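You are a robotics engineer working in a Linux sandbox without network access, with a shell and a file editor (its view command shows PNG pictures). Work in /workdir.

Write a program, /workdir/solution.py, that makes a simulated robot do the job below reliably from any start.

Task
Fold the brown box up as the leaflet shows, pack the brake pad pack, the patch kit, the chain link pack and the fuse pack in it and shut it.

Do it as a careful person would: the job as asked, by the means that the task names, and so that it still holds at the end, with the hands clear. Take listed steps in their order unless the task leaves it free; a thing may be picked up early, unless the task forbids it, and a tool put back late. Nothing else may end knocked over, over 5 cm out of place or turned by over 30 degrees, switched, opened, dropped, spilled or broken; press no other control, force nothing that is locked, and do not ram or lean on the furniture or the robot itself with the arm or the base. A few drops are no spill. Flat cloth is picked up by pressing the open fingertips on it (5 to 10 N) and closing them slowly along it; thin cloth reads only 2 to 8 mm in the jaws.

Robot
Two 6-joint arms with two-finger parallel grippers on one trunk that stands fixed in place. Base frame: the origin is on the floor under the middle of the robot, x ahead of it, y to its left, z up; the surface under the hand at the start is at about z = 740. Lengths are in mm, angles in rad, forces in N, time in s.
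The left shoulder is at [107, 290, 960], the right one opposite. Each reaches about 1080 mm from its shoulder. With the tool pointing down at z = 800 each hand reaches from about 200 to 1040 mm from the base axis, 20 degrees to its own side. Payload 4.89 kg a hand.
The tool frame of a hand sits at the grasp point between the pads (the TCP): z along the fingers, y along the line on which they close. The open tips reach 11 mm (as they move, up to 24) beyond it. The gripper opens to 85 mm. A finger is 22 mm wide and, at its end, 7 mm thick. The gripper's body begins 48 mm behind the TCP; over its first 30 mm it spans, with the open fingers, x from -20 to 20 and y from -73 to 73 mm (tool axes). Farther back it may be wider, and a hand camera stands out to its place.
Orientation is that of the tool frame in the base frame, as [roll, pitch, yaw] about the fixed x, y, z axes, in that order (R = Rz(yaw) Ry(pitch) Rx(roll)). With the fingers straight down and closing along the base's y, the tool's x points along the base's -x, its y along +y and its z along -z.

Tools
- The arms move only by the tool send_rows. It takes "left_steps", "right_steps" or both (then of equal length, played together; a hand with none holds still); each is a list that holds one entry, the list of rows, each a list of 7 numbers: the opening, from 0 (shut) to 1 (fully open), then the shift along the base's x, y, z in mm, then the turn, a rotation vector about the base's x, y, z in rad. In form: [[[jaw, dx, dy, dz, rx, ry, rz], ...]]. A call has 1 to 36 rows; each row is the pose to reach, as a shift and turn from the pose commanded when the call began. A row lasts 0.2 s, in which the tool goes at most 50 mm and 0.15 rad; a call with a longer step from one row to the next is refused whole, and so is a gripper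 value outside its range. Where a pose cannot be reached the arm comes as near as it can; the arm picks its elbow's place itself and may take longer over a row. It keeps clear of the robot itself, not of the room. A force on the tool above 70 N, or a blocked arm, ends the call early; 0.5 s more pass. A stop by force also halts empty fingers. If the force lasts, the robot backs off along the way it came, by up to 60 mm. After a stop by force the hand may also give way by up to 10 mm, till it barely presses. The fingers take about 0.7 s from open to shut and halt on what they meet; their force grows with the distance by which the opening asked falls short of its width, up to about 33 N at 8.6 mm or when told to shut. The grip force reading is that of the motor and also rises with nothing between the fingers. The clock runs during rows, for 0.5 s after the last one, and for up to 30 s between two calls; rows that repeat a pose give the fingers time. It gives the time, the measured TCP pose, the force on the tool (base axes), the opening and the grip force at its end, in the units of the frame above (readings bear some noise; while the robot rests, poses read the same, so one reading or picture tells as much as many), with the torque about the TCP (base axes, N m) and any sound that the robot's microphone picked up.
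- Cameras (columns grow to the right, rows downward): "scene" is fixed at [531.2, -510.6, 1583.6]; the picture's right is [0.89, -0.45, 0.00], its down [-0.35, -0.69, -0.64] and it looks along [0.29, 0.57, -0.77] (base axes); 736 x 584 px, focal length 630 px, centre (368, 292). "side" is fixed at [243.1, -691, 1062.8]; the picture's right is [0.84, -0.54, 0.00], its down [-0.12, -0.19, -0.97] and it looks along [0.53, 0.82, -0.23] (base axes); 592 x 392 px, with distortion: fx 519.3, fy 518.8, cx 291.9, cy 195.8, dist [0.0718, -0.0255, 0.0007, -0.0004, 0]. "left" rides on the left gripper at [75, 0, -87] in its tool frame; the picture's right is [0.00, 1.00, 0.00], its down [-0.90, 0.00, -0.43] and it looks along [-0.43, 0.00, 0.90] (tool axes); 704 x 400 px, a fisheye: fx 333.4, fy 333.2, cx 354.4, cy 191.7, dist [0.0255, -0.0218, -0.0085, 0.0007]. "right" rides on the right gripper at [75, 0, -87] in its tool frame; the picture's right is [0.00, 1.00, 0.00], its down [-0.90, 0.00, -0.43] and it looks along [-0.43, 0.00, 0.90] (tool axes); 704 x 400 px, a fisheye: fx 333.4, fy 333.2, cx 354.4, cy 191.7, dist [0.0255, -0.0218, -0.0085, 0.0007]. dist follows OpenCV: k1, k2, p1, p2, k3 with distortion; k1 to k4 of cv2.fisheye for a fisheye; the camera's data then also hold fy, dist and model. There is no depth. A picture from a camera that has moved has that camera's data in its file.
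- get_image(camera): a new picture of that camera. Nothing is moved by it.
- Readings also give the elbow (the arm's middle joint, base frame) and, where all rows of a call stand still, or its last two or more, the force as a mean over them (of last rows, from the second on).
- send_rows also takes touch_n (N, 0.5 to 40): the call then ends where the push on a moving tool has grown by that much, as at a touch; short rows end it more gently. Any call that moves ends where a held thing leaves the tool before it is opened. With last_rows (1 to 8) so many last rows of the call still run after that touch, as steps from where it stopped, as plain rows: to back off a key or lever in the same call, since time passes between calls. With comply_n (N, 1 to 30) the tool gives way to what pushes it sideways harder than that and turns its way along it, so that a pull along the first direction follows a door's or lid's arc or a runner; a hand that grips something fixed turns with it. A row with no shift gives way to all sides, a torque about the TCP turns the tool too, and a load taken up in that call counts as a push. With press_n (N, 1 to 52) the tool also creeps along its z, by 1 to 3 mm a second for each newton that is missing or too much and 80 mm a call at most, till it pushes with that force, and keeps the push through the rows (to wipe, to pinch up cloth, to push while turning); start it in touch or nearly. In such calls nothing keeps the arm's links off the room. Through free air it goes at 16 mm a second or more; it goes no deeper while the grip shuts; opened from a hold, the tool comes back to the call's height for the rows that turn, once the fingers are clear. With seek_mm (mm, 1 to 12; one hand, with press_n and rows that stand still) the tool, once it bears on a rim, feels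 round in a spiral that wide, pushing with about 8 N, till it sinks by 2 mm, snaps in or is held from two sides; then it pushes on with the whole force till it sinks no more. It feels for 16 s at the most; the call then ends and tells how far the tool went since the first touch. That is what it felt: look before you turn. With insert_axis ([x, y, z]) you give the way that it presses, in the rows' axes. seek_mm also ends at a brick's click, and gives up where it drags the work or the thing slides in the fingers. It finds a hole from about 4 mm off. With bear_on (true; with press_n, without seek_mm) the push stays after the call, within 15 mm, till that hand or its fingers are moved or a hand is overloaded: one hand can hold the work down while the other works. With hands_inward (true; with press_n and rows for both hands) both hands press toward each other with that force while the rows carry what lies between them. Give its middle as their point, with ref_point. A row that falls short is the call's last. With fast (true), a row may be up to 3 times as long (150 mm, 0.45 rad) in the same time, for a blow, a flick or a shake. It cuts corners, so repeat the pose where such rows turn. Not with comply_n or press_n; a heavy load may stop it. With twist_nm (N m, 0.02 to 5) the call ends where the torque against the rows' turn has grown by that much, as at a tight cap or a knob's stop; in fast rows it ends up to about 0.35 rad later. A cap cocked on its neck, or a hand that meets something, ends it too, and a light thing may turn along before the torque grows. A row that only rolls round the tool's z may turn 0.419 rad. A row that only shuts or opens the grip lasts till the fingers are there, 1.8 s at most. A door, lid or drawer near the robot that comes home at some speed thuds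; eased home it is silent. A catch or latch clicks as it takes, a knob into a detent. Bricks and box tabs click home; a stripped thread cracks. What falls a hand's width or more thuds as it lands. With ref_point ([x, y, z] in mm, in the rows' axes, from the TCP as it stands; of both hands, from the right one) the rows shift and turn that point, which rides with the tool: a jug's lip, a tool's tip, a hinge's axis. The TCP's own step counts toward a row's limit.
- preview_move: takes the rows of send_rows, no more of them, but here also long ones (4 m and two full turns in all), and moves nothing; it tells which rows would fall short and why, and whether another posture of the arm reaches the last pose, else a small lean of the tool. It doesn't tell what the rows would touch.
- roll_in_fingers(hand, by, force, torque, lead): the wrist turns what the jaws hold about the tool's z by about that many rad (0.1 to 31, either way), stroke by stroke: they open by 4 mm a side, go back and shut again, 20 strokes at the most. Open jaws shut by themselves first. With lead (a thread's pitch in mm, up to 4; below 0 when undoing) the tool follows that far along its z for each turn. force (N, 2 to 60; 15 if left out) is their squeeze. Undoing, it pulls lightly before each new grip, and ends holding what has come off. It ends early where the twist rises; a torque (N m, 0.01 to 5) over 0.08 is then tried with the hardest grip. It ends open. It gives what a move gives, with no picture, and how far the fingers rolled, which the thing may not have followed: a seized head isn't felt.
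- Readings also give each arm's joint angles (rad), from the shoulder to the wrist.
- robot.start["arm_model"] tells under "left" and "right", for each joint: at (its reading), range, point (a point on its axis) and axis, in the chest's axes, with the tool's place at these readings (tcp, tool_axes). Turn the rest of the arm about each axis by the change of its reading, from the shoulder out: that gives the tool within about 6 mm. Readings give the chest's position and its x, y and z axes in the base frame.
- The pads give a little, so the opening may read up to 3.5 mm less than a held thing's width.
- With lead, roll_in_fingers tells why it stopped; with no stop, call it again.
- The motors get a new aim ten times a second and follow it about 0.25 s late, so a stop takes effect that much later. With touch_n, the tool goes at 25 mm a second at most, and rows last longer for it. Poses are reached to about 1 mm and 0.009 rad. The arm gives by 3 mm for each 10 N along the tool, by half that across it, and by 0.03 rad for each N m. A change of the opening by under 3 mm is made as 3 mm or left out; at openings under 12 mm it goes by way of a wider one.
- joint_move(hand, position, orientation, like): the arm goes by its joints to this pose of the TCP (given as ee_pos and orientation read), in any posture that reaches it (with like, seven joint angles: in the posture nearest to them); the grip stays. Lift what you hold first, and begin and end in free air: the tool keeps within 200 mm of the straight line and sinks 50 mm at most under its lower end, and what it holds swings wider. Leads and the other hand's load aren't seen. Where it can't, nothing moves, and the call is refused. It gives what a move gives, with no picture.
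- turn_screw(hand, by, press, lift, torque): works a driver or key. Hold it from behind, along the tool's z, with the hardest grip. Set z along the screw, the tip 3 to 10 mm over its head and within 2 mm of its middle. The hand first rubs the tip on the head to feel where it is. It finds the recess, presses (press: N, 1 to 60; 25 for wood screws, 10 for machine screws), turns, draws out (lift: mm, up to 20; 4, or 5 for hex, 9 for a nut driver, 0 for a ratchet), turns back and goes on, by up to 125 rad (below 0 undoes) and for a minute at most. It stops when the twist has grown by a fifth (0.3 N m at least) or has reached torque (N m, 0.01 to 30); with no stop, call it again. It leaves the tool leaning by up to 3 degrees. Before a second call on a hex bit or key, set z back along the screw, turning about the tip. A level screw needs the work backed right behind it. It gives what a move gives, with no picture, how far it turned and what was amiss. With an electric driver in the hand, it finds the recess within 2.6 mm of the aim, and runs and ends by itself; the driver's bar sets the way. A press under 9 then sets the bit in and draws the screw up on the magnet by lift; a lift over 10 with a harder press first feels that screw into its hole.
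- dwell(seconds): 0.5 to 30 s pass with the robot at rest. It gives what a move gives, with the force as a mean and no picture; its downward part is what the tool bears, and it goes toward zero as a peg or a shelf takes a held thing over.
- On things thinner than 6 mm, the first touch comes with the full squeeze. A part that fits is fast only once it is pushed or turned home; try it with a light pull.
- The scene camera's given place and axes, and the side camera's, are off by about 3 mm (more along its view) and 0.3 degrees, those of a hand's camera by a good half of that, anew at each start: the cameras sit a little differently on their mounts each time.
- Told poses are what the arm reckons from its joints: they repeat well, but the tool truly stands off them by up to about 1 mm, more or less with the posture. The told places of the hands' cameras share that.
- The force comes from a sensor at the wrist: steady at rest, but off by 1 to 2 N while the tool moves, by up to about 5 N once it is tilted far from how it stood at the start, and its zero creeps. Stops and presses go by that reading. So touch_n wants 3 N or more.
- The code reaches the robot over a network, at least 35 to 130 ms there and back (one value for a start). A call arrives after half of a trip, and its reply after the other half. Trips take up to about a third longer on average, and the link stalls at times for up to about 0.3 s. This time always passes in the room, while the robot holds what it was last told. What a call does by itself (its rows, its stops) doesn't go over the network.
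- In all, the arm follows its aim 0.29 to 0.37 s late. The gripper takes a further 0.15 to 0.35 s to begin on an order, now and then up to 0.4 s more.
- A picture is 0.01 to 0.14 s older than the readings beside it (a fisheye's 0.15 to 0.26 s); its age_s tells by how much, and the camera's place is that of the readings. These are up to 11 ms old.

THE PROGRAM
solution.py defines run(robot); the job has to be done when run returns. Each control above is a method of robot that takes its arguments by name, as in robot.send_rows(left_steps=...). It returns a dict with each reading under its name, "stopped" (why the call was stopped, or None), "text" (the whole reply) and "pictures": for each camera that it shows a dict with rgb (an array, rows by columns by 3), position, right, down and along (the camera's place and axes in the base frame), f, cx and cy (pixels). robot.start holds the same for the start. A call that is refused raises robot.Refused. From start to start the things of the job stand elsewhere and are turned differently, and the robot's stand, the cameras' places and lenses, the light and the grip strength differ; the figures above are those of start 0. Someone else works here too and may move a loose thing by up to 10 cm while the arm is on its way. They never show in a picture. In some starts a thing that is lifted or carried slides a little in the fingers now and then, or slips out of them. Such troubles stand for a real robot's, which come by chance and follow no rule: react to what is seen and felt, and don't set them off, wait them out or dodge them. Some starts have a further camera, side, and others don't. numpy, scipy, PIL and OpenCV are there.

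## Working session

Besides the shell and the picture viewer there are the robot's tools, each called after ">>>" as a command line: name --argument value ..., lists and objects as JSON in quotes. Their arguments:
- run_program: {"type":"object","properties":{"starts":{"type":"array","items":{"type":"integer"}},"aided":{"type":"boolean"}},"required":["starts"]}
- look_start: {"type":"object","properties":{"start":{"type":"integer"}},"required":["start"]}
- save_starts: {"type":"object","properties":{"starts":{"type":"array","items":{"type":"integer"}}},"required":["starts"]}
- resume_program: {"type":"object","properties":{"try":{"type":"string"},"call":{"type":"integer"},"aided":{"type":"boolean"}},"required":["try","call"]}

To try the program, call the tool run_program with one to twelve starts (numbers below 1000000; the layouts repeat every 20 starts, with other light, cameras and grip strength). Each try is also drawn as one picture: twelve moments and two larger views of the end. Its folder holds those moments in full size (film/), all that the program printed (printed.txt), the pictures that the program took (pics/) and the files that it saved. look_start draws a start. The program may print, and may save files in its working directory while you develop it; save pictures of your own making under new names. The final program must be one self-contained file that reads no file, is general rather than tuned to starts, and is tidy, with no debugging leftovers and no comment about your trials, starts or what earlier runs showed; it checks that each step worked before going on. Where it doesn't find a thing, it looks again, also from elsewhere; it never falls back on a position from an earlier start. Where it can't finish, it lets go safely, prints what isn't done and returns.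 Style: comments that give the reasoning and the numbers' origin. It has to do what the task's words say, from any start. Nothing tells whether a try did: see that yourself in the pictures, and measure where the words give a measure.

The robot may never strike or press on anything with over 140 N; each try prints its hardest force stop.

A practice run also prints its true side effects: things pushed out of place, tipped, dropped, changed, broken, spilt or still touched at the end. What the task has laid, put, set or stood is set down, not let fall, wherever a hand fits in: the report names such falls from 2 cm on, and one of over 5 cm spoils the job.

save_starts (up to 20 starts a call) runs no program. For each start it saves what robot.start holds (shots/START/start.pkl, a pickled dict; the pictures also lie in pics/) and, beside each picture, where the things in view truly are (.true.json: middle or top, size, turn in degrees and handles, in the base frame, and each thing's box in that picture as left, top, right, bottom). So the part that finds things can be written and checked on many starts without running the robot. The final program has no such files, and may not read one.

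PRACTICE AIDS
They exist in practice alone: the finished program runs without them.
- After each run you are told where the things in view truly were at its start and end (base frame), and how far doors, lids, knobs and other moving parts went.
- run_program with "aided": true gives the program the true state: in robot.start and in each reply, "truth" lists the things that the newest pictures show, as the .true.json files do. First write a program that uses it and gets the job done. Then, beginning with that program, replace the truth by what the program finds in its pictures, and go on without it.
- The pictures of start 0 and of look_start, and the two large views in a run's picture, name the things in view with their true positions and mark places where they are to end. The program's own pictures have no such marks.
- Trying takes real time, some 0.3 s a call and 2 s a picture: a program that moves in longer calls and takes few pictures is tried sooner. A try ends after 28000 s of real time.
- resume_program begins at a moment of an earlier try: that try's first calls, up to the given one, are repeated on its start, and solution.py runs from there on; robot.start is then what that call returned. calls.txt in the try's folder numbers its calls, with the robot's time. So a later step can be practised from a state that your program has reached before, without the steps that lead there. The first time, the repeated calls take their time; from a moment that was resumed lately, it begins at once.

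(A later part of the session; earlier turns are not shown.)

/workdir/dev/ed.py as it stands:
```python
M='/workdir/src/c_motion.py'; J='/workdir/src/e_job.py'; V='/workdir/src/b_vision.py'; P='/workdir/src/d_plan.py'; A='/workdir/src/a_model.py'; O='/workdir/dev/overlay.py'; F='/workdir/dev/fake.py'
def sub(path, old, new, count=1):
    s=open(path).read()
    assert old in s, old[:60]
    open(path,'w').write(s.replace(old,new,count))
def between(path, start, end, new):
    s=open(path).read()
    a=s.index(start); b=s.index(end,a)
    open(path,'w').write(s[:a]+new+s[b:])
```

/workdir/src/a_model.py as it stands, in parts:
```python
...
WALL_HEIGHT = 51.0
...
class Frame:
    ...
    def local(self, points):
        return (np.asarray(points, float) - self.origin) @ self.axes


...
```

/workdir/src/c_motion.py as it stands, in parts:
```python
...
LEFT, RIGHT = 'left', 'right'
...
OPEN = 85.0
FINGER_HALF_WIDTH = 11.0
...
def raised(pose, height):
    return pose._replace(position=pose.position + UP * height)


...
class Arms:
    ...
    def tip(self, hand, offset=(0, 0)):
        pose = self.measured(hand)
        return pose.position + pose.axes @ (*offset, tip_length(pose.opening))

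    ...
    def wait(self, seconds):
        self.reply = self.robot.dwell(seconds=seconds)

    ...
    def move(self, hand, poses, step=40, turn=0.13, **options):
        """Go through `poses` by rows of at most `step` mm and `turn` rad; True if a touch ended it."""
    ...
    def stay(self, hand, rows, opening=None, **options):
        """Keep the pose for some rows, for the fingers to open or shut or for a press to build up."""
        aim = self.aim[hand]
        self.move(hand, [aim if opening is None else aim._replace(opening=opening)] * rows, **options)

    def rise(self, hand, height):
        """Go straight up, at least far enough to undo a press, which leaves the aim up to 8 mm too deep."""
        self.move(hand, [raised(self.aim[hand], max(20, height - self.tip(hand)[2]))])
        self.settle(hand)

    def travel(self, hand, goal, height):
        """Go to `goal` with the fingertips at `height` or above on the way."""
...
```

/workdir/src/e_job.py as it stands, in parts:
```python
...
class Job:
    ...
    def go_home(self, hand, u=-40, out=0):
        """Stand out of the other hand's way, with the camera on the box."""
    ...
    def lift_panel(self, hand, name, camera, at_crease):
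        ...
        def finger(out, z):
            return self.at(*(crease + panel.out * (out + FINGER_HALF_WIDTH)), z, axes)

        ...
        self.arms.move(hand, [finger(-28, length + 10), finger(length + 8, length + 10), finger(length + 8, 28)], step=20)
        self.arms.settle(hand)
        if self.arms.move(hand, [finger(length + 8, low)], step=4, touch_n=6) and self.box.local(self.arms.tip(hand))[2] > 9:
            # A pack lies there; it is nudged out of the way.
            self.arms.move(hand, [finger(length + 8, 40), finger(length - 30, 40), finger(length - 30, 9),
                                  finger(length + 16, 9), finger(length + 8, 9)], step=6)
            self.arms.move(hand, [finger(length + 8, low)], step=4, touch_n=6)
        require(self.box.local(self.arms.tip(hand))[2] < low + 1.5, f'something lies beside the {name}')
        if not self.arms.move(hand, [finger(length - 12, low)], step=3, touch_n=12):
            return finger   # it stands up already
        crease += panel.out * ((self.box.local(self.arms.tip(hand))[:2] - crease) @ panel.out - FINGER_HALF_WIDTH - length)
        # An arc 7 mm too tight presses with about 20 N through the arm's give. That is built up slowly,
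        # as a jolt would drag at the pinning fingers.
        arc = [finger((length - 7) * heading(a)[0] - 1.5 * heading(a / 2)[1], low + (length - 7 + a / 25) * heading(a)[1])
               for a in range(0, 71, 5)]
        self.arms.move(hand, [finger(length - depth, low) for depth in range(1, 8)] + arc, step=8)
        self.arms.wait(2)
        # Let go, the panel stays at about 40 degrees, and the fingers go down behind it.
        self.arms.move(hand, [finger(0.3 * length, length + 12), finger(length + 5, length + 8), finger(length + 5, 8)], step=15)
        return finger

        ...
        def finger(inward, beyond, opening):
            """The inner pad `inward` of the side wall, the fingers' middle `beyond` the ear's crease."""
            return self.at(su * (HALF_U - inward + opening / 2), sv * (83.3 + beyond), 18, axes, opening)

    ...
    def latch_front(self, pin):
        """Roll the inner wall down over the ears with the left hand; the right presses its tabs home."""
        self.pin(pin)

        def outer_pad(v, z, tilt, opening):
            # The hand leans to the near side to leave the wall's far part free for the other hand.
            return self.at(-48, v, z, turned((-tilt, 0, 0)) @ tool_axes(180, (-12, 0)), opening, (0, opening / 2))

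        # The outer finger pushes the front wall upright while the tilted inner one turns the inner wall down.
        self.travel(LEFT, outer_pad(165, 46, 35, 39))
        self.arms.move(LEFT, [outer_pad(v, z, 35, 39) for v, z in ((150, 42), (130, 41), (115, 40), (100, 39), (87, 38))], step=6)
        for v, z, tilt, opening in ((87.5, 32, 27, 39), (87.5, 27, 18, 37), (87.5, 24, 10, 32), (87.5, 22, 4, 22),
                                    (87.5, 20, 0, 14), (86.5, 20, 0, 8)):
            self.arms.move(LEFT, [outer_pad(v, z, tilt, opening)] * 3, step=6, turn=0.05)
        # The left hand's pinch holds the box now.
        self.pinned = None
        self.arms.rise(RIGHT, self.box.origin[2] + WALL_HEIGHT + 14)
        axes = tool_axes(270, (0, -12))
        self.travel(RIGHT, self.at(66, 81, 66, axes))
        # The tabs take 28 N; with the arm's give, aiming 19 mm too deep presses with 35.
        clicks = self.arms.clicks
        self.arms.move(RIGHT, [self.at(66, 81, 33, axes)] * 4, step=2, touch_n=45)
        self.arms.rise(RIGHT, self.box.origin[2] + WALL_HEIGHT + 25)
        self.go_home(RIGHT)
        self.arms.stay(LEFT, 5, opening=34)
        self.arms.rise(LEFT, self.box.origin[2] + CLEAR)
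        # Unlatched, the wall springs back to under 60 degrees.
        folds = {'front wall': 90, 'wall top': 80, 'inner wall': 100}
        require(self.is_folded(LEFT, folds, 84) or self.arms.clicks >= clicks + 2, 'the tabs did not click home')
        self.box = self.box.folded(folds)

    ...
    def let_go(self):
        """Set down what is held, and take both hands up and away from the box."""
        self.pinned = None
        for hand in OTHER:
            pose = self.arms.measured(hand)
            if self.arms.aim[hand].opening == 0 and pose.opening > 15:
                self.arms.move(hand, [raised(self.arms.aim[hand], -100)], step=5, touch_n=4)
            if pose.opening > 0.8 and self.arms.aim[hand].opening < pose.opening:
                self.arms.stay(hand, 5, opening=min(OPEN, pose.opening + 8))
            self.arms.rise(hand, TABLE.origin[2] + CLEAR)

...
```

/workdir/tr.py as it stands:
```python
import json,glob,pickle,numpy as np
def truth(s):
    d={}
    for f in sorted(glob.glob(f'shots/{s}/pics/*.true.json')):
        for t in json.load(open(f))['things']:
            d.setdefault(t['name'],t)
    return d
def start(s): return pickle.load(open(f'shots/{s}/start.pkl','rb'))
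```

View /workdir/v/b.png

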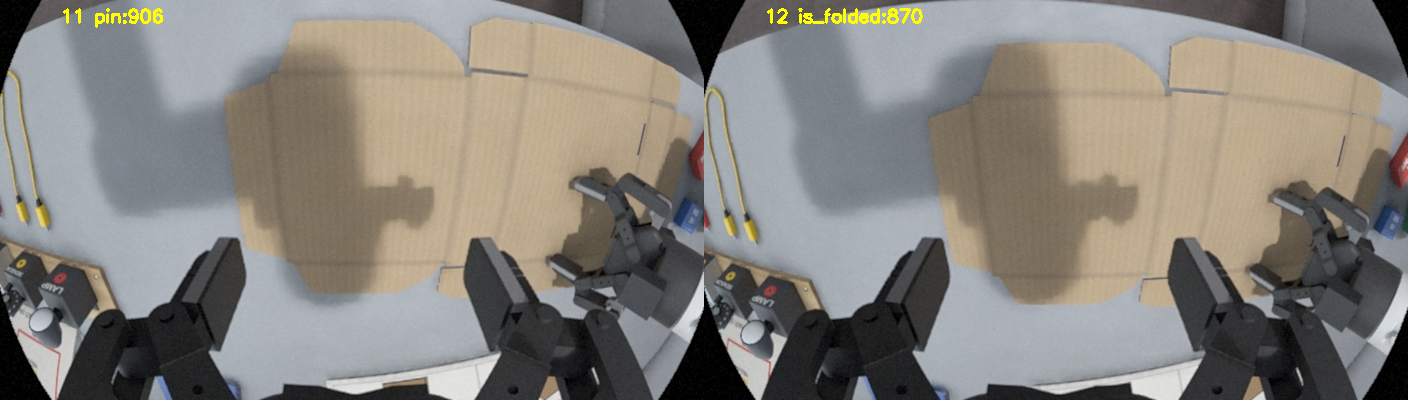

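```bash
cd /workdir && cat > /tmp/e.py <<'EOF'
from ed import *
sub(J, """        if not self.arms.move(hand, [finger(length - 12, low)], step=3, touch_n=12):
            return finger   # it stands up already
        crease += panel.out * ((self.box.local(self.arms.tip(hand))[:2] - crease) @ panel.out - FINGER_HALF_WIDTH - length)
""", """        for low in (low, low + 1):  # a touch well short of the card may be the table's own edge
            if not self.arms.move(hand, [finger(length - 12, low)], step=3, touch_n=12):
                return finger   # it stands up already
            early = (self.box.local(self.arms.tip(hand))[:2] - crease) @ panel.out - FINGER_HALF_WIDTH - length
            if early < 4:
                break
            self.arms.move(hand, [finger(length + early + 1, low + 1)] * 2)
        crease += panel.out * early
""")
sub(J, "step=2, touch_n=45)", "step=2, touch_n=40)")
sub(J, """            if self.arms.aim[hand].opening == 0 and pose.opening > 15:
                self.arms.move(hand, [raised(self.arms.aim[hand], -100)], step=5, touch_n=4)
            if pose.opening > 0.8 and self.arms.aim[hand].opening < pose.opening:
                self.arms.stay(hand, 5, opening=min(OPEN, pose.opening + 8))
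""", """            if self.arms.aim[hand].opening == 0 and pose.opening > 15:
                self.arms.move(hand, [raised(self.arms.aim[hand], -100)], step=5, touch_n=4)
            if 0.8 < pose.opening < OPEN - 8:
                self.arms.stay(hand, 5, opening=max(34, pose.opening + 8))
""")
EOF
PYTHONPATH=dev python3 /tmp/e.py && ./mk && ./lg 28_21 | sed -n '/latch the inner/,$p' | head -24 | cut -c1-150; grep -n "latch_front" runs/027_start*/log.txt | grep -E "click|TOUCH" | cut -c1-170
```

```text
== latch the inner wall (call 165, t 460)
 166 463.1 l latch_front:1074 tip[-48 148.9 57] F[1 -0 0] w39.3 IW=50 WT=2 FW=42
 167 467.1 l latch_front:1075 tip[-48.6 71.5 49.8] F[1 1 2] w39.6 IW=81 WT=6 FW=90
 168 468.9 l latch_front:1078 tip[-48 70.1 42] F[1 -0 2] w39.6 IW=97 WT=7 BOX 535 77 y-5.5 t0
 169 470.9 l latch_front:1078 tip[-48.5 69.9 34] F[-0 -0 3] w37.2 IW=112 WT=9
 171 473.9 l latch_front:1078 tip[-48.3 72.5 27.5] F[-0 -1 2] w32.5 Enf=90 IW=128 FW=88
 171 473.9 l latch_front:1078 tip[-48.3 72.5 27.5] F[-0 -1 2] w32.5 
 172 475.8 l latch_front:1078 tip[-47.5 75.8 24.8] F[-3 -4 5] w23.6 IW=136 WT=13 FW=90
 173 477.4 l latch_front:1078 tip[-47.2 78.5 22.1] F[-2 -9 3] w18.9 IW=132 WT=27
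 174 478.8 l latch_front:1078 tip[-47.3 80.3 20.9] F[1 -10 0] w15.1 IW=129 WT=38
 175 480.9 r latch_front:1081 tip[-2.2 -33.9 47.1] F[1 -0 0] w85.2 IW=126 WT=44 BOX 535 80 y-6.3 t0
 176 484.2 r latch_front:1083 tip[65.6 81.3 65.6] F[0 0 0] w0.0 WT=48
 177 REFUSED 45 is not a number from 0.5 to 40
 177 484.2 r latch_front:1086 tip[65.6 81.3 65.6] F[0 0 0] w0.0 
PRINT latch the inner wall: 45 is not a number from 0.5 to 40
 178 486.4 l let_go:1276 tip[-46.7 83.3 20.3] F[-1 -1 0] w21.6 IW=122 WT=37 BOX 535 82 y-6.6 t0
 179 487.9 l let_go:1277 tip[-47.2 83.5 109.7] F[-0 -0 -1] w21.9 BW=2 IW=124 WT=34 BOX 525 88 y-0.5 t27
 180 489.1 r let_go:1277 tip[65.7 80.5 109.3] F[1 -1 -1] w0.0 IW=117 WT=32 FW=88 BOX 540 94 y-0.5 t12
 181 493.1 r regain_box:836 tip[-39.9 -249.5 270.6] F[0 -0 0] w85.2 IW=112 BOX 540 92 y-3.8 t13
 182 495.6 l regain_box:836 tip[-39.8 150 269.8] F[-0 -1 -1] w85.2 IW=77 WT=24 Eff=88 FW=52 BOX 542 93 y-4.9 t0
 184 SEE pic[29, 30] regain_box:837 ok=True n495 sh0.86 sp0.31 err [0.7 -0.4 0] -0.2 0.2s 
 185 498.2 l go_home:756 tip[-39.8 190.1 170.2] F[-0 -0 0] w85.2 
 186 502.5 r land:888 tip[-0.1 -34.9 68.4] F[1 -0 -1] w85.2 BW=-0
 187 506.2 r land:889 tip[0.6 -34.3 6.5] F[0 -1 2] w85.2 TOUCH
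runs/027_start13/log.txt:167:  139 390.4 r latch_front:1082 tip[66.1 80.9 53.1] F[-9. -4. 29.] w0.0 WT=80 IW=100 Eff=90 BOX 673 -3 y8.6 t0 heard: click, click
runs/027_start6/log.txt:210:  182 483.6 r latch_front:1082 tip[66.2 81.  52.4] F[-9. -5. 27.] w0.0 WT=80 IW=100 BOX 569 120 y0.6 t1 heard: click, click
runs/027_start9/log.txt:181:  154 430.5 r latch_front:1084 tip[66.2 80.7 62.8] F[-0. -1. -0.] w0.0 BOX 505 82 y-2.2 t0 heard: click, click
```

```bash
cd /workdir && cat > /tmp/e.py <<'EOF'
from ed import *
sub(J, """                self.arms.move(hand, [raised(self.arms.aim[hand], -100)], step=5, touch_n=4)
            if 0.8 < pose.opening < OPEN - 8:
                self.arms.stay(hand, 5, opening=max(34, pose.opening + 8))
""", """                self.arms.move(hand, [raised(self.arms.aim[hand], -100)], step=5, touch_n=4)
                self.arms.stay(hand, 5, opening=min(OPEN, pose.opening + 8))
            elif 0.8 < pose.opening < 35:   # wide, or card that springs apart would cling to the fingers
                self.arms.stay(hand, 5, opening=60)
""")
sub(J, "self.arms.stay(LEFT, 5, opening=34)", "self.arms.stay(LEFT, 5, opening=60)")
EOF
PYTHONPATH=dev python3 /tmp/e.py && ./mk && echo ok
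```

```text
ok
```

>>> run_program --starts '[20,21,23]' --aided true

```text
start 20: the program ran to its end; ended at 791 s after 303 calls; force stops 0; side effects: none; picture: runs/029_start20/film.png
truly, at the start (base frame, mm): brown box middle [745.0, 79.0, 741.0], turned -173.0 degrees; brake pad pack middle [613.0, 309.0, 750.0], turned 145.0 degrees; brown box inside top [746.0, 77.0, 743.0], turned -173.0 degrees; patch kit middle [689.0, 413.0, 750.0], turned -157.0 degrees; chain link pack middle [881.0, 408.0, 749.0], turned -44.0 degrees; fuse pack middle [710.0, 325.0, 749.0], turned 78.0 degrees; brown box right back ear middle [638.0, -45.0, 741.0], turned to 0.0 degrees (shut 90.0, open 0.0); brown box right lid wing middle [661.0, -153.0, 741.0], turned to 0.0 degrees (shut 90.0, open 0.0); brown box right side middle [625.0, 65.0, 741.0], turned to 0.0 degrees (shut 90.0, open 0.0); brown box back wall middle [758.0, -31.0, 741.0], turned to -0.0 degrees (shut 90.0, open 0.0); brown box lid middle [771.0, -137.0, 741.0], turned to 0.0 degrees (shut 90.0, open 0.0); brown box lid flap middle [783.0, -237.0, 741.0], turned to 0.0 degrees (shut 90.0, open 0.0); brown box right front ear middle [612.0, 177.0, 741.0], turned to -0.0 degrees (shut 90.0, open 0.0); brown box left lid wing middle [881.0, -127.0, 741.0], turned to 0.0 degrees (shut 90.0, open 0.0); brown box left back ear middle [879.0, -17.0, 741.0], turned to 0.0 degrees (shut 90.0, open 0.0); brown box front wall middle [732.0, 190.0, 741.0], turned to -0.0 degrees (shut 90.0, open 0.0)
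truly, at the end (base frame, mm): brown box middle [703.0, 75.0, 741.0], turned -175.0 degrees; brake pad pack middle [666.0, 40.0, 753.0], turned -176.0 degrees; brown box inside top [703.0, 73.0, 743.0], turned -175.0 degrees; patch kit middle [737.0, 113.0, 753.0], turned -175.0 degrees; chain link pack middle [661.0, 107.0, 752.0], turned 5.0 degrees; fuse pack middle [745.0, 46.0, 752.0], turned 4.0 degrees; brown box wall top middle [696.0, 158.0, 791.0], turned to 79.7 degrees (shut 90.0, open 0.0); brown box front wall middle [696.0, 161.0, 766.0], turned to 89.5 degrees (shut 90.0, open 0.0); brown box inner wall middle [696.0, 154.0, 768.0], turned to 99.3 degrees (shut 90.0, open 0.0); brown box lid flap middle [697.0, 150.0, 768.0], turned to 86.4 degrees (shut 90.0, open 0.0); brown box right front ear middle [629.0, 153.0, 766.0], turned to 89.6 degrees (shut 90.0, open 0.0); brown box left front ear middle [763.0, 163.0, 766.0], turned to 89.6 degrees (shut 90.0, open 0.0); brown box lid middle [703.0, 68.0, 789.0], turned to 93.3 degrees (shut 90.0, open 0.0); brown box right lid wing middle [612.0, 63.0, 770.0], turned to 91.9 degrees (shut 90.0, open 0.0); brown box right side middle [606.0, 67.0, 766.0], turned to 89.4 degrees (shut 90.0, open 0.0); brown box left lid wing middle [794.0, 78.0, 770.0], turned to 93.0 degrees (shut 90.0, open 0.0)
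truly, parts that move: brown box right back ear turns from 90 (shut) to 0 (open) degrees: 0 at the start, -52.6 to 152.9 on the way, 89.6 at the end; brown box right lid wing turns from 90 (shut) to 0 (open) degrees: 0 at the start, 0 to 157.5 on the way, 91.9 at the end; brown box right side turns from 90 (shut) to 0 (open) degrees: 0 at the start, 0 to 152.9 on the way, 89.4 at the end; brown box back wall turns from 90 (shut) to 0 (open) degrees: -0 at the start, -1.3 to 90.5 on the way, 87.5 at the end; brown box lid turns from 90 (shut) to 0 (open) degrees: 0 at the start, -0.4 to 93.3 on the way, 93.3 at the end; brown box lid flap turns from 90 (shut) to 0 (open) degrees: 0 at the start, 0 to 108.3 on the way, 86.4 at the end; brown box right front ear turns from 90 (shut) to 0 (open) degrees: -0 at the start, -52.6 to 153.6 on the way, 89.6 at the end; brown box left lid wing turns from 90 (shut) to 0 (open) degrees: 0 at the start, 0 to 159.5 on the way, 93 at the end
The box is folded, packed and shut.

start 21: the program ran to its end; ended at 898 s after 338 calls; force stops 0; side effects: none; picture: runs/029_start21/film.png
truly, at the start (base frame, mm): brown box middle [581.0, 67.0, 741.0], turned 165.0 degrees; brake pad pack middle [541.0, 448.0, 750.0], turned 165.0 degrees; brown box inside top [581.0, 65.0, 743.0], turned 165.0 degrees; patch kit middle [608.0, 334.0, 750.0], turned -129.0 degrees; chain link pack middle [499.0, 347.0, 749.0], turned 135.0 degrees; fuse pack middle [768.0, 355.0, 749.0], turned -25.0 degrees; brown box back wall middle [552.0, -41.0, 741.0], turned to -0.0 degrees (shut 90.0, open 0.0); brown box lid middle [524.0, -143.0, 741.0], turned to 0.0 degrees (shut 90.0, open 0.0); brown box left back ear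 middle [669.0, -72.0, 741.0], turned to 0.0 degrees (shut 90.0, open 0.0); brown box right back ear middle [435.0, -9.0, 741.0], turned to 0.0 degrees (shut 90.0, open 0.0); brown box left lid wing middle [630.0, -175.0, 741.0], turned to 0.0 degrees (shut 90.0, open 0.0); brown box right lid wing middle [416.0, -117.0, 741.0], turned to 0.0 degrees (shut 90.0, open 0.0); brown box left side middle [698.0, 35.0, 741.0], turned to 0.0 degrees (shut 90.0, open 0.0); brown box right side middle [464.0, 98.0, 741.0], turned to 0.0 degrees (shut 90.0, open 0.0); brown box right front ear middle [494.0, 207.0, 741.0], turned to -0.0 degrees (shut 90.0, open 0.0); brown box lid flap middle [498.0, -241.0, 741.0], turned to 0.0 degrees (shut 90.0, open 0.0)
truly, at the end (base frame, mm): brown box middle [541.0, 88.0, 741.0], turned 175.0 degrees; brake pad pack middle [500.0, 60.0, 753.0], turned -5.0 degrees; brown box inside top [540.0, 86.0, 743.0], turned 175.0 degrees; patch kit middle [581.0, 121.0, 753.0], turned 175.0 degrees; chain link pack middle [504.0, 128.0, 752.0], turned 176.0 degrees; fuse pack middle [576.0, 54.0, 752.0], turned -5.0 degrees; brown box wall top middle [548.0, 171.0, 791.0], turned to 85.2 degrees (shut 90.0, open 0.0); brown box front wall middle [548.0, 175.0, 766.0], turned to 89.4 degrees (shut 90.0, open 0.0); brown box lid flap middle [547.0, 163.0, 770.0], turned to 87.0 degrees (shut 90.0, open 0.0); brown box inner wall middle [547.0, 168.0, 767.0], turned to 94.0 degrees (shut 90.0, open 0.0); brown box right front ear middle [480.0, 177.0, 766.0], turned to 89.6 degrees (shut 90.0, open 0.0); brown box left front ear middle [615.0, 166.0, 766.0], turned to 89.6 degrees (shut 90.0, open 0.0); brown box lid middle [540.0, 81.0, 790.0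], turned to 92.6 degrees (shut 90.0, open 0.0); brown box right lid wing middle [449.0, 92.0, 771.0], turned to 90.4 degrees (shut 90.0, open 0.0); brown box right side middle [444.0, 96.0, 766.0], turned to 89.2 degrees (shut 90.0, open 0.0); brown box left lid wing middle [631.0, 77.0, 771.0], turned to 91.8 degrees (shut 90.0, open 0.0)
truly, parts that move: brown box back wall turns from 90 (shut) to 0 (open) degrees: -0 at the start, -1.4 to 90.5 on the way, 87.4 at the end; brown box lid turns from 90 (shut) to 0 (open) degrees: 0 at the start, -0.4 to 92.6 on the way, 92.6 at the end; brown box left back ear turns from 90 (shut) to 0 (open) degrees: 0 at the start, -38 to 152.3 on the way, 89.5 at the end; brown box right back ear turns from 90 (shut) to 0 (open) degrees: 0 at the start, -43.9 to 151.1 on the way, 89.4 at the end; brown box left lid wing turns from 90 (shut) to 0 (open) degrees: 0 at the start, 0 to 157.1 on the way, 91.8 at the end; brown box right lid wing turns from 90 (shut) to 0 (open) degrees: 0 at the start, 0 to 154.5 on the way, 90.4 at the end; brown box left side turns from 90 (shut) to 0 (open) degrees: 0 at the start, 0 to 149.2 on the way, 89.2 at the end; brown box right side turns from 90 (shut) to 0 (open) degrees: 0 at the start, 0 to 150.6 on the way, 89.2 at the end
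The box is folded, packed and shut.

start 23: the program ran to its end; ended at 846 s after 329 calls; force stops 0; side effects: none; picture: runs/029_start23/film.png
truly, at the start (base frame, mm): brown box middle [681.0, 115.0, 741.0], turned -170.0 degrees; brake pad pack middle [707.0, 381.0, 750.0], turned 162.0 degrees; brown box inside top [681.0, 113.0, 743.0], turned -170.0 degrees; patch kit middle [843.0, 440.0, 750.0], turned -76.0 degrees; chain link pack middle [857.0, 278.0, 749.0], turned -103.0 degrees; fuse pack middle [945.0, 416.0, 749.0], turned 73.0 degrees; brown box right back ear middle [581.0, -15.0, 741.0], turned to 0.0 degrees (shut 90.0, open 0.0); brown box right lid wing middle [610.0, -121.0, 741.0], turned to 0.0 degrees (shut 90.0, open 0.0); brown box right side middle [561.0, 94.0, 741.0], turned to 0.0 degrees (shut 90.0, open 0.0); brown box back wall middle [700.0, 5.0, 741.0], turned to -0.0 degrees (shut 90.0, open 0.0); brown box lid middle [718.0, -99.0, 741.0], turned to 0.0 degrees (shut 90.0, open 0.0); brown box right front ear middle [542.0, 205.0, 741.0], turned to -0.0 degrees (shut 90.0, open 0.0); brown box lid flap middle [736.0, -199.0, 741.0], turned to 0.0 degrees (shut 90.0, open 0.0); brown box inner wall middle [652.0, 279.0, 741.0], turned to -0.0 degrees (shut 90.0, open 0.0); brown box left back ear middle [819.0, 27.0, 741.0], turned to 0.0 degrees (shut 90.0, open 0.0); brown box wall top middle [656.0, 252.0, 741.0], turned to -0.0 degrees (shut 90.0, open 0.0)
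truly, at the end (base frame, mm): brown box middle [685.0, 109.0, 741.0], turned -169.0 degrees; brake pad pack middle [653.0, 72.0, 753.0], turned -169.0 degrees; brown box inside top [685.0, 108.0, 743.0], turned -169.0 degrees; patch kit middle [715.0, 153.0, 753.0], turned 11.0 degrees; chain link pack middle [639.0, 138.0, 752.0], turned -169.0 degrees; fuse pack middle [727.0, 86.0, 752.0], turned -169.0 degrees; brown box wall top middle [669.0, 192.0, 791.0], turned to 78.9 degrees (shut 90.0, open 0.0); brown box front wall middle [669.0, 195.0, 766.0], turned to 89.5 degrees (shut 90.0, open 0.0); brown box lid flap middle [671.0, 184.0, 772.0], turned to 87.9 degrees (shut 90.0, open 0.0); brown box inner wall middle [670.0, 188.0, 768.0], turned to 100.1 degrees (shut 90.0, open 0.0); brown box right front ear middle [603.0, 179.0, 766.0], turned to 89.6 degrees (shut 90.0, open 0.0); brown box left front ear middle [736.0, 204.0, 766.0], turned to 89.6 degrees (shut 90.0, open 0.0); brown box lid middle [686.0, 103.0, 791.0], turned to 91.7 degrees (shut 90.0, open 0.0); brown box right lid wing middle [595.0, 89.0, 772.0], turned to 89.9 degrees (shut 90.0, open 0.0); brown box right side middle [589.0, 92.0, 766.0], turned to 89.1 degrees (shut 90.0, open 0.0); brown box left lid wing middle [775.0, 123.0, 772.0], turned to 91.4 degrees (shut 90.0, open 0.0)
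truly, parts that move: brown box right back ear turns from 90 (shut) to 0 (open) degrees: 0 at the start, -37.3 to 151.8 on the way, 89.4 at the end; brown box right lid wing turns from 90 (shut) to 0 (open) degrees: 0 at the start, 0 to 153.6 on the way, 89.9 at the end; brown box right side turns from 90 (shut) to 0 (open) degrees: 0 at the start, 0 to 149 on the way, 89.1 at the end; brown box back wall turns from 90 (shut) to 0 (open) degrees: -0 at the start, -0.8 to 90.5 on the way, 87.7 at the end; brown box lid turns from 90 (shut) to 0 (open) degrees: 0 at the start, -0.4 to 91.7 on the way, 91.7 at the end; brown box right front ear turns from 90 (shut) to 0 (open) degrees: -0 at the start, -37.4 to 152.2 on the way, 89.6 at the end; brown box lid flap turns from 90 (shut) to 0 (open) degrees: 0 at the start, 0 to 107.6 on the way, 87.9 at the end; brown box inner wall turns from 90 (shut) to 0 (open) degrees: -0 at the start, -0 to 132.9 on the way, 100.1 at the end
The box is folded, packed and shut.
```

```bash
cd /workdir && ./sm 29 | cut -c1-170; for s in 20 21; do ./lg 29_$s | sed -n '/latch the inner/,/done/p' | cut -c1-150; done
```

```text
#### 029_start20
18 SEE pic[4] slide_to_place:939 ok=True n105 sh0.48 sp0.43 err [1.7 0.8 -1.3] 0.1 0.1s
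127 FOLD front wall True ['pic22 59 m-0.15'] true 51.1
236 PACK pic[35] locate_pack:1141 chain link pack ok=True [54 38 18] err [2.4 0.4] -4.3 true [206 321 10]
238 PACK pic[36] locate_pack:1141 brake pad pack ok=True [66 46 20] err [-0.6 -7.5] -1.7 true [-39 -30 14]
268 PACK pic[44] locate_pack:1141 brake pad pack ok=True [66 46 20] err [-0.3 -4.6] 0.8 true [-39 -29 14]
slides 1 done: Sn=89 Enf=90 Enb=90 Efb=90 FW=90 BW=88 LID=93 FL=86 Wn=92 Wf=93 Sf=89 Eff=90 WT=80 IW=99 END t 791 calls 303 cpu 17
#### 029_start21
187 FOLD near wing True ['pic29 79 m0.01'] true 91.0
258 PACK pic[38] locate_pack:1141 patch kit ok=True [72 36 21] err [1.2 -3.1] -0.8 true [45 251 10]
273 PACK pic[42] locate_pack:1141 brake pad pack ok=True [66 46 20] err [0.2 -3.3] 0.2 true [-39 -29 13]
slides 3 done: Sn=89 Sf=89 Enf=90 Enb=89 Efb=90 BW=87 LID=93 FL=87 Wn=90 Wf=92 IW=94 WT=85 Eff=90 FW=89 END t 898 calls 338 cpu 17
#### 029_start23
237 PACK pic[36] locate_pack:1136 patch kit ok=False [72 36 21] err [-2.8 -1.3] 2.2 true [218 297 10]
slides 1 done: Sn=89 Enf=90 Enb=89 Efb=89 WT=79 IW=100 BW=88 LID=92 FL=88 Wn=90 FW=90 Sf=89 Wf=91 Eff=90 END t 846 calls 329 cpu 17
== latch the inner wall (call 127, t 365)
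 128 368.1 l latch_front:1079 tip[-48.2 148.8 58.1] F[-0 1 1] w39.7 FW=21 WT=4 IW=82
 129 372.9 l latch_front:1080 tip[-48.1 73.6 49.5] F[-2 9 1] w39.7 FW=90 WT=6 IW=83
 130 374.6 l latch_front:1083 tip[-47.7 72.2 43.3] F[0 7 5] w39.7 WT=8 IW=96
 132 377.6 l latch_front:1083 tip[-47.8 71.5 35.9] F[0 6 7] w38.3 Enf=95 Eff=95 IW=110
 132 377.6 l latch_front:1083 tip[-47.8 71.5 35.9] F[0 6 7] w38.3 
 133 379.3 l latch_front:1083 tip[-47.5 74 31.7] F[-3 9 9] w32.5 WT=9 IW=122
 134 380.9 l latch_front:1083 tip[-47.3 77.7 27.7] F[-2 8 11] w24.4 Enf=90 Eff=90 WT=12 IW=134
 135 383.1 l latch_front:1083 tip[-47.1 81.5 25.5] F[-0 5 12] w17.7 WT=31 IW=129
 136 385.0 l latch_front:1083 tip[-47.4 83.8 24.1] F[-2 6 10] w12.5 Sn=89 WT=46 IW=126 BOX 698 74 y4.4 t0
 137 386.9 r latch_front:1086 tip[-2.8 -31.2 43.5] F[1 -0 -0] w85.3 WT=54 IW=122 BOX 699 72 y4.2 t0
 138 389.3 r latch_front:1088 tip[65.7 80.5 66.2] F[0 0 -1] w0.0 WT=56 IW=121
 139 394.0 r latch_front:1091 tip[66.3 81.2 53.2] F[-10 -6 34] w0.0 WT=82 IW=99 BOX 700 71 y4.7 t1 heard: click, click
 140 395.0 r latch_front:1092 tip[66.4 81 55] F[1 1 -0] w0.0 BOX 700 71 y4.7 t0
 141 399.1 r go_home:756 tip[-40.2 -229.3 170.7] F[0 0 -0] w85.3 
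 142 402.4 l latch_front:1094 tip[-49.3 82 25.7] F[-1 -0 0] w60.0 WT=80 BOX 699 71 y4.7 t0
 143 403.7 l latch_front:1095 tip[-49.2 82 110.2] F[0 -0 -0] w60.0 
 144 405.8 l go_home:756 tip[-19.6 189.9 169.5] F[-1 -0 -1] w84.7 
 145 SEE pic[23] is_folded:871 ok=True n221 sh0.85 sp0.28 err [-1 -0.8 -1.3] 0.2 0.1s 
 145 FOLD front wall True ['pic23 85 m0.14'] true 89.5
 done: Sn=89 Enf=90 Enb=90 Efb=89 FW=90 Sf=89 Eff=90 WT=80 IW=99
== latch the inner wall (call 152, t 432)
 153 435.4 l latch_front:1079 tip[-48.6 148.7 57.5] F[1 -0 0] w38.8 IW=40 WT=2 FW=49
 154 439.5 l latch_front:1080 tip[-47.6 72.6 49.5] F[0 3 2] w39.6 IW=82 WT=6 FW=90
 155 441.3 l latch_front:1083 tip[-47.8 71.1 42] F[1 3 4] w40.0 IW=96 WT=8
 156 443.3 l latch_front:1083 tip[-47.3 70.9 34] F[1 1 4] w37.6 IW=112
 157 446.0 l latch_front:1083 tip[-47.3 72.5 27.8] F[-0 2 3] w33.2 IW=127
 158 448.5 l latch_front:1083 tip[-47.3 76.4 25.2] F[-1 1 7] w24.5 IW=134 WT=14
 159 451.0 l latch_front:1083 tip[-47.4 79.6 21.4] F[0 -3 3] w18.4 IW=130 WT=32
 160 452.4 l latch_front:1083 tip[-47.2 81.5 20.8] F[-1 -2 4] w14.8 IW=128 WT=40
 161 454.3 r latch_front:1086 tip[-1.5 -32.5 47.1] F[1 0 0] w84.8 IW=125 WT=46
 162 456.9 r latch_front:1088 tip[66.5 81.4 65.5] F[0 0 -0] w0.0 WT=49
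 163 461.8 r latch_front:1091 tip[66.8 81.1 51] F[-8 -8 34] w0.0 IW=94 WT=87 BOX 536 87 y-4.5 t1 heard: click, click
 164 462.8 r latch_front:1092 tip[65.8 80.2 57.4] F[1 -0 -1] w0.0 BOX 536 87 y-4.7 t0
 165 467.0 r go_home:756 tip[-39.7 -229.4 170.5] F[0 0 -1] w85.2 
 166 470.7 l latch_front:1094 tip[-48.9 82.5 25.1] F[0 0 -0] w60.9 
 167 472.2 l latch_front:1095 tip[-48.8 82.6 109.9] F[0 -0 -1] w60.9 
 168 474.4 l go_home:756 tip[-20.1 190.3 170.2] F[-1 -0 0] w85.2 
 169 SEE pic[27] is_folded:871 ok=True n113 sh0.93 sp0.79 err [-0.4 -1.6 0.1] 0.0 0.1s 
 169 FOLD front wall True ['pic27 88 m0.00'] true 89.4
 done: Sn=89 Sf=89 Enf=90 Enb=89 Efb=90 IW=93 WT=86 Eff=90 FW=89
```

View /workdir/runs/029_start20/film.png

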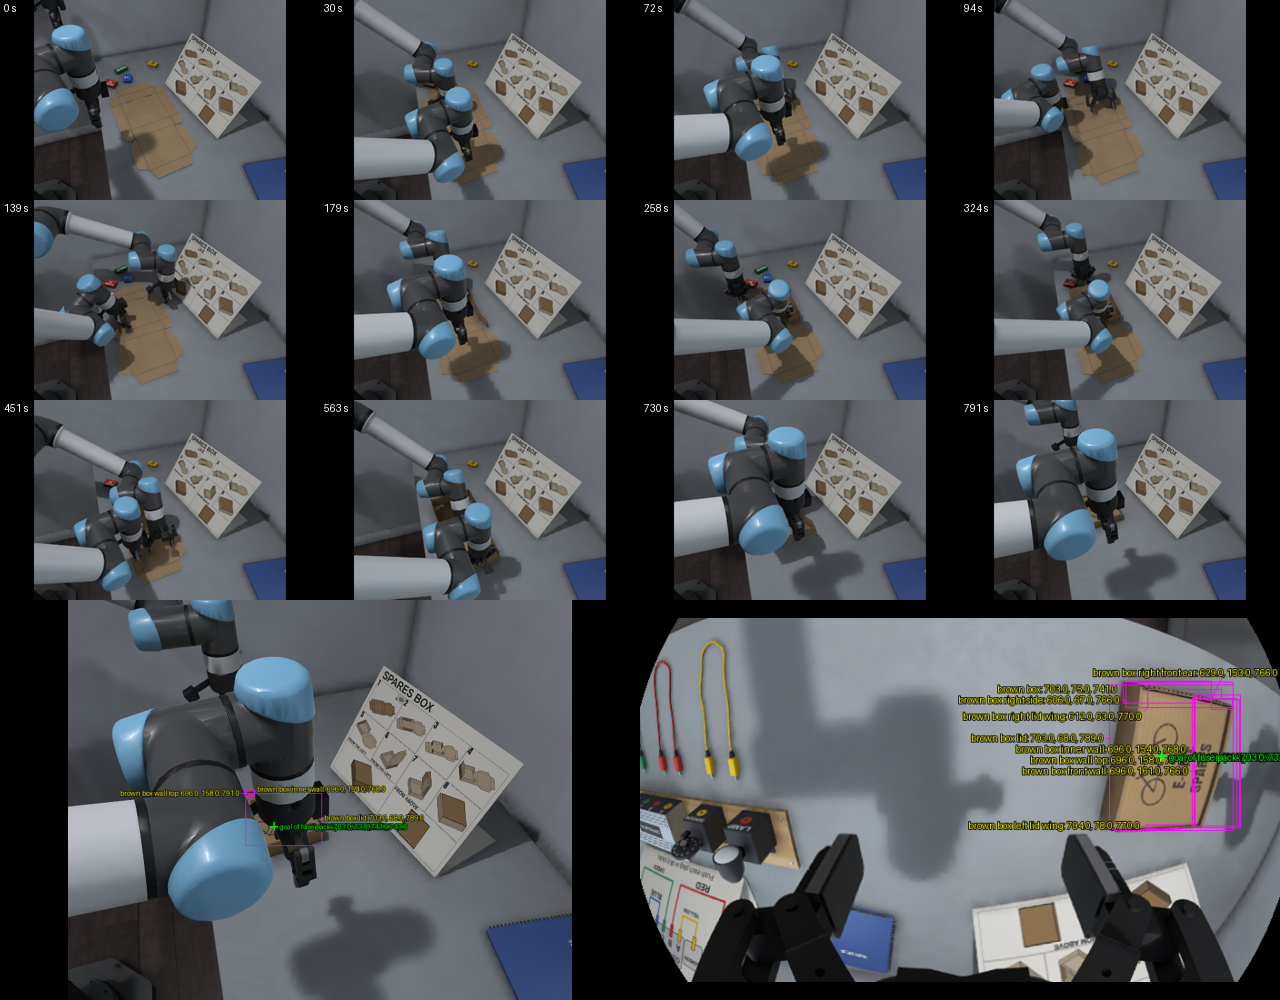

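```bash
cd /workdir && cat > /tmp/e.py <<'EOF'
from ed import *
sub(J, "self.travel(LEFT, outer_pad(165, 46, 35, 39))", "self.travel(LEFT, outer_pad(174, 46, 35, 39))")
sub(J, """        self.arms.rise(RIGHT, self.box.origin[2] + WALL_HEIGHT + 25)
        self.go_home(RIGHT)
        self.arms.stay(LEFT, 5, opening=60)
""", """        # Freed of the pinch, the inner wall goes all the way down.
        self.arms.stay(LEFT, 5, opening=60)
        self.arms.stay(RIGHT, 15, press_n=45, insert_axis=[0, 0, -1])
        self.arms.rise(RIGHT, self.box.origin[2] + WALL_HEIGHT + 25)
        self.go_home(RIGHT)
""")
EOF
PYTHONPATH=dev python3 /tmp/e.py && ./mk --resume 29_20 latch --until "fold the near wing"
```

```text
resume try 029_start20 call 127 latch the inner wall
```

>>> resume_program --try "029_start20" --call 127 --aided true

```text
start 20: the program ran to its end; ended at 410 s after 19 calls; force stops 0; side effects: none; picture: runs/030_start20/film.png
truly, at the start (base frame, mm): brown box middle [745.0, 79.0, 741.0], turned -173.0 degrees; brake pad pack middle [613.0, 309.0, 750.0], turned 145.0 degrees; brown box inside top [746.0, 77.0, 743.0], turned -173.0 degrees; patch kit middle [689.0, 413.0, 750.0], turned -157.0 degrees; chain link pack middle [881.0, 408.0, 749.0], turned -44.0 degrees; fuse pack middle [710.0, 325.0, 749.0], turned 78.0 degrees; brown box right back ear middle [638.0, -45.0, 741.0], turned to 0.0 degrees (shut 90.0, open 0.0); brown box right lid wing middle [661.0, -153.0, 741.0], turned to 0.0 degrees (shut 90.0, open 0.0); brown box right side middle [625.0, 65.0, 741.0], turned to 0.0 degrees (shut 90.0, open 0.0); brown box back wall middle [758.0, -31.0, 741.0], turned to -0.0 degrees (shut 90.0, open 0.0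); brown box lid middle [771.0, -137.0, 741.0], turned to 0.0 degrees (shut 90.0, open 0.0); brown box lid flap middle [783.0, -237.0, 741.0], turned to 0.0 degrees (shut 90.0, open 0.0); brown box right front ear middle [612.0, 177.0, 741.0], turned to -0.0 degrees (shut 90.0, open 0.0); brown box left lid wing middle [881.0, -127.0, 741.0], turned to 0.0 degrees (shut 90.0, open 0.0); brown box left back ear middle [879.0, -17.0, 741.0], turned to 0.0 degrees (shut 90.0, open 0.0); brown box front wall middle [732.0, 190.0, 741.0], turned to -0.0 degrees (shut 90.0, open 0.0)
truly, at the end (base frame, mm): brown box middle [701.0, 72.0, 742.0], turned -175.0 degrees; brake pad pack middle [613.0, 309.0, 750.0], turned 145.0 degrees; brown box inside top [701.0, 71.0, 743.0], turned -175.0 degrees; patch kit middle [689.0, 413.0, 750.0], turned -157.0 degrees; chain link pack middle [881.0, 408.0, 749.0], turned -44.0 degrees; fuse pack middle [710.0, 325.0, 749.0], turned 78.0 degrees; brown box wall top middle [694.0, 156.0, 790.0], turned to 93.4 degrees (shut 90.0, open 0.0); brown box lid middle [719.0, -144.0, 741.0], turned to 0.0 degrees (shut 90.0, open 0.0); brown box front wall middle [693.0, 159.0, 766.0], turned to 89.4 degrees (shut 90.0, open 0.0); brown box right lid wing middle [609.0, -157.0, 742.0], turned to 0.3 degrees (shut 90.0, open 0.0); brown box inner wall middle [694.0, 152.0, 766.0], turned to 85.8 degrees (shut 90.0, open 0.0); brown box right front ear middle [627.0, 150.0, 766.0], turned to 89.6 degrees (shut 90.0, open 0.0); brown box lid flap middle [727.0, -245.0, 742.0], turned to 0.3 degrees (shut 90.0, open 0.0); brown box left front ear middle [761.0, 161.0, 766.0], turned to 89.6 degrees (shut 90.0, open 0.0); brown box right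 back ear middle [639.0, -16.0, 766.0], turned to 89.9 degrees (shut 90.0, open 0.0); brown box back wall middle [710.0, -38.0, 742.0], turned to -0.0 degrees (shut 90.0, open 0.0)
truly, parts that move: brown box right back ear turns from 90 (shut) to 0 (open) degrees: 0 at the start, -52.6 to 152.9 on the way, 89.9 at the end; brown box right lid wing turns from 90 (shut) to 0 (open) degrees: 0 at the start, 0 to 0.4 on the way, 0.3 at the end; brown box right side turns from 90 (shut) to 0 (open) degrees: 0 at the start, 0 to 152.9 on the way, 89.8 at the end; brown box back wall turns from 90 (shut) to 0 (open) degrees: -0 at the start, -1.8 to 0.4 on the way, -0 at the end; brown box lid turns from 90 (shut) to 0 (open) degrees: 0 at the start, -0.4 to 0 on the way, 0 at the end; brown box lid flap turns from 90 (shut) to 0 (open) degrees: 0 at the start, 0 to 0.4 on the way, 0.3 at the end; brown box right front ear turns from 90 (shut) to 0 (open) degrees: -0 at the start, -52.6 to 153.6 on the way, 89.6 at the end; brown box left lid wing turns from 90 (shut) to 0 (open) degrees: 0 at the start, 0 to 0.2 on the way, 0.2 at the end
```

```bash
cd /workdir && ls runs | tail -2; ./lg 30 | cut -c1-150
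```

```text
029_start23
030_start20
#### 030_start20
== latch the inner wall (call 127, t 365)
 128 367.8 l latch_front:1079 tip[-47.9 157.3 57.4] F[1 0 -2] w39.7 Sn=88 Sf=88 Enf=90 Eff=90 Enb=90 Efb=89 FW=51 IW=35 BOX 698 75 y4.5 t0
 129 372.9 l latch_front:1080 tip[-48.7 73.3 48.6] F[-2 6 -2] w40.0 FW=90 WT=6 IW=84
 130 374.6 l latch_front:1083 tip[-47.8 72.2 42.3] F[1 5 3] w40.0 WT=7 IW=96
 131 376.4 l latch_front:1083 tip[-47.3 72 35.5] F[1 7 6] w37.1 WT=9 IW=110
 133 379.1 l latch_front:1083 tip[-47.5 73.6 29.7] F[-1 6 7] w32.8 IW=123
 133 379.1 l latch_front:1083 tip[-47.5 73.6 29.7] F[-1 6 7] w32.8 
 134 381.5 l latch_front:1083 tip[-47.3 78.1 27] F[-2 6 10] w23.5 WT=15 IW=133
 135 383.6 l latch_front:1083 tip[-47.1 81.8 25] F[-2 5 12] w16.8 WT=34 IW=129
 136 385.5 l latch_front:1083 tip[-47.3 84.1 23.3] F[1 4 8] w11.9 WT=47 IW=125
 137 387.2 r latch_front:1086 tip[-2.6 -31.1 44.2] F[1 0 -2] w85.3 WT=54 IW=122 BOX 698 72 y4.4 t0
 138 389.7 r latch_front:1088 tip[65.9 80.5 66.2] F[1 1 0] w0.0 WT=58 IW=121
 139 394.4 r latch_front:1091 tip[65.9 81.2 52.9] F[-9 -5 34] w0.0 WT=82 IW=99 BOX 699 72 y4.5 t1 heard: click, click
 140 396.7 l latch_front:1093 tip[-49.2 82.4 25.8] F[0 -1 0] w59.7 Sn=89 Sf=89 WT=91 IW=90 BW=-2
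 141 400.3 r latch_front:1094 tip[67.5 82.1 51.6] F[-7 -3 45] w0.0 WT=95 IW=85 BOX 701 72 y4.7 t1
 142 401.2 r latch_front:1095 tip[67.1 80.9 52.1] F[2 -1 3] w0.0 BW=-0 BOX 701 72 y4.7 t0
 143 405.3 r go_home:756 tip[-41.1 -229.7 167.7] F[0 1 -1] w85.3 WT=93
 144 407.4 l latch_front:1097 tip[-48.5 82.7 109.8] F[-1 -0 0] w59.7 
 145 409.5 l go_home:756 tip[-20.6 190.1 170.4] F[-1 0 0] w85.3 
 146 SEE pic[1] is_folded:871 ok=True n241 sh0.92 sp0.28 err [-0.9 -0.8 -1.3] -0.2 0.1s 
 146 FOLD front wall True ['pic1 85 m0.12'] true 89.4
 done: Sn=90 Sf=90 Enf=90 Eff=90 Enb=90 Efb=89 FW=89 WT=93 IW=86
stopped for dev
END t 410 calls 146 cpu 1
```

```bash
cd /workdir && cat > /tmp/e.py <<'EOF'
from ed import *
sub(J, """        self.arms.stay(RIGHT, 15, press_n=45, insert_axis=[0, 0, -1])
""", """        self.arms.wait(2)
""")
EOF
PYTHONPATH=dev python3 /tmp/e.py && ./mk && OMP_NUM_THREADS=1 timeout 500 python3 dev/fake.py 2>&1 | tail -22 | cut -c1-200
```

```text
find the blank               wall  16:11 15:14 
fold the near side           links 10:49 [[45, -4, 18], [-71, -10, 42]]
fold the far side            grip  10:18 7:18 0:18 16:18 5:18 6:18 [[71, 10, 42], [-49, -30, 18]]
latch the inner wall         links 17:33 13:33 18:40 8:41 15:44 14:46 [[-53, 83, 44], [66, 76, 69]]
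latch the inner wall         grip  7:15 11:15 16:15 10:15 5:15 0:15 [[-53, 82, 45], [58, 52, 137]]
fold the near wing           links 14:50 1:50 8:50 11:50 4:50 17:50 [[40, -225, 18], [-72, -230, 39]]
fold the near wing           grip  12:15 6:15 2:15 16:15 1:15 9:15 [[40, -225, 18], [-75, -230, 27]]
fold the near wing           lim   19:5 [[40, -225, 18], [-152, -230, 24]]
fold the far wing            grip  14:15 4:15 18:15 17:15 15:15 9:15 [[-22, -180, 18], [75, -228, 27]]
fold the flap                grip  19:14 17:14 18:14 14:14 15:14 8:14 [[0, -166, 18], [0, -282, 27]]
shut the lid                 wall  3:14 [[0, 141, 88], [0, -57, 73]]
```

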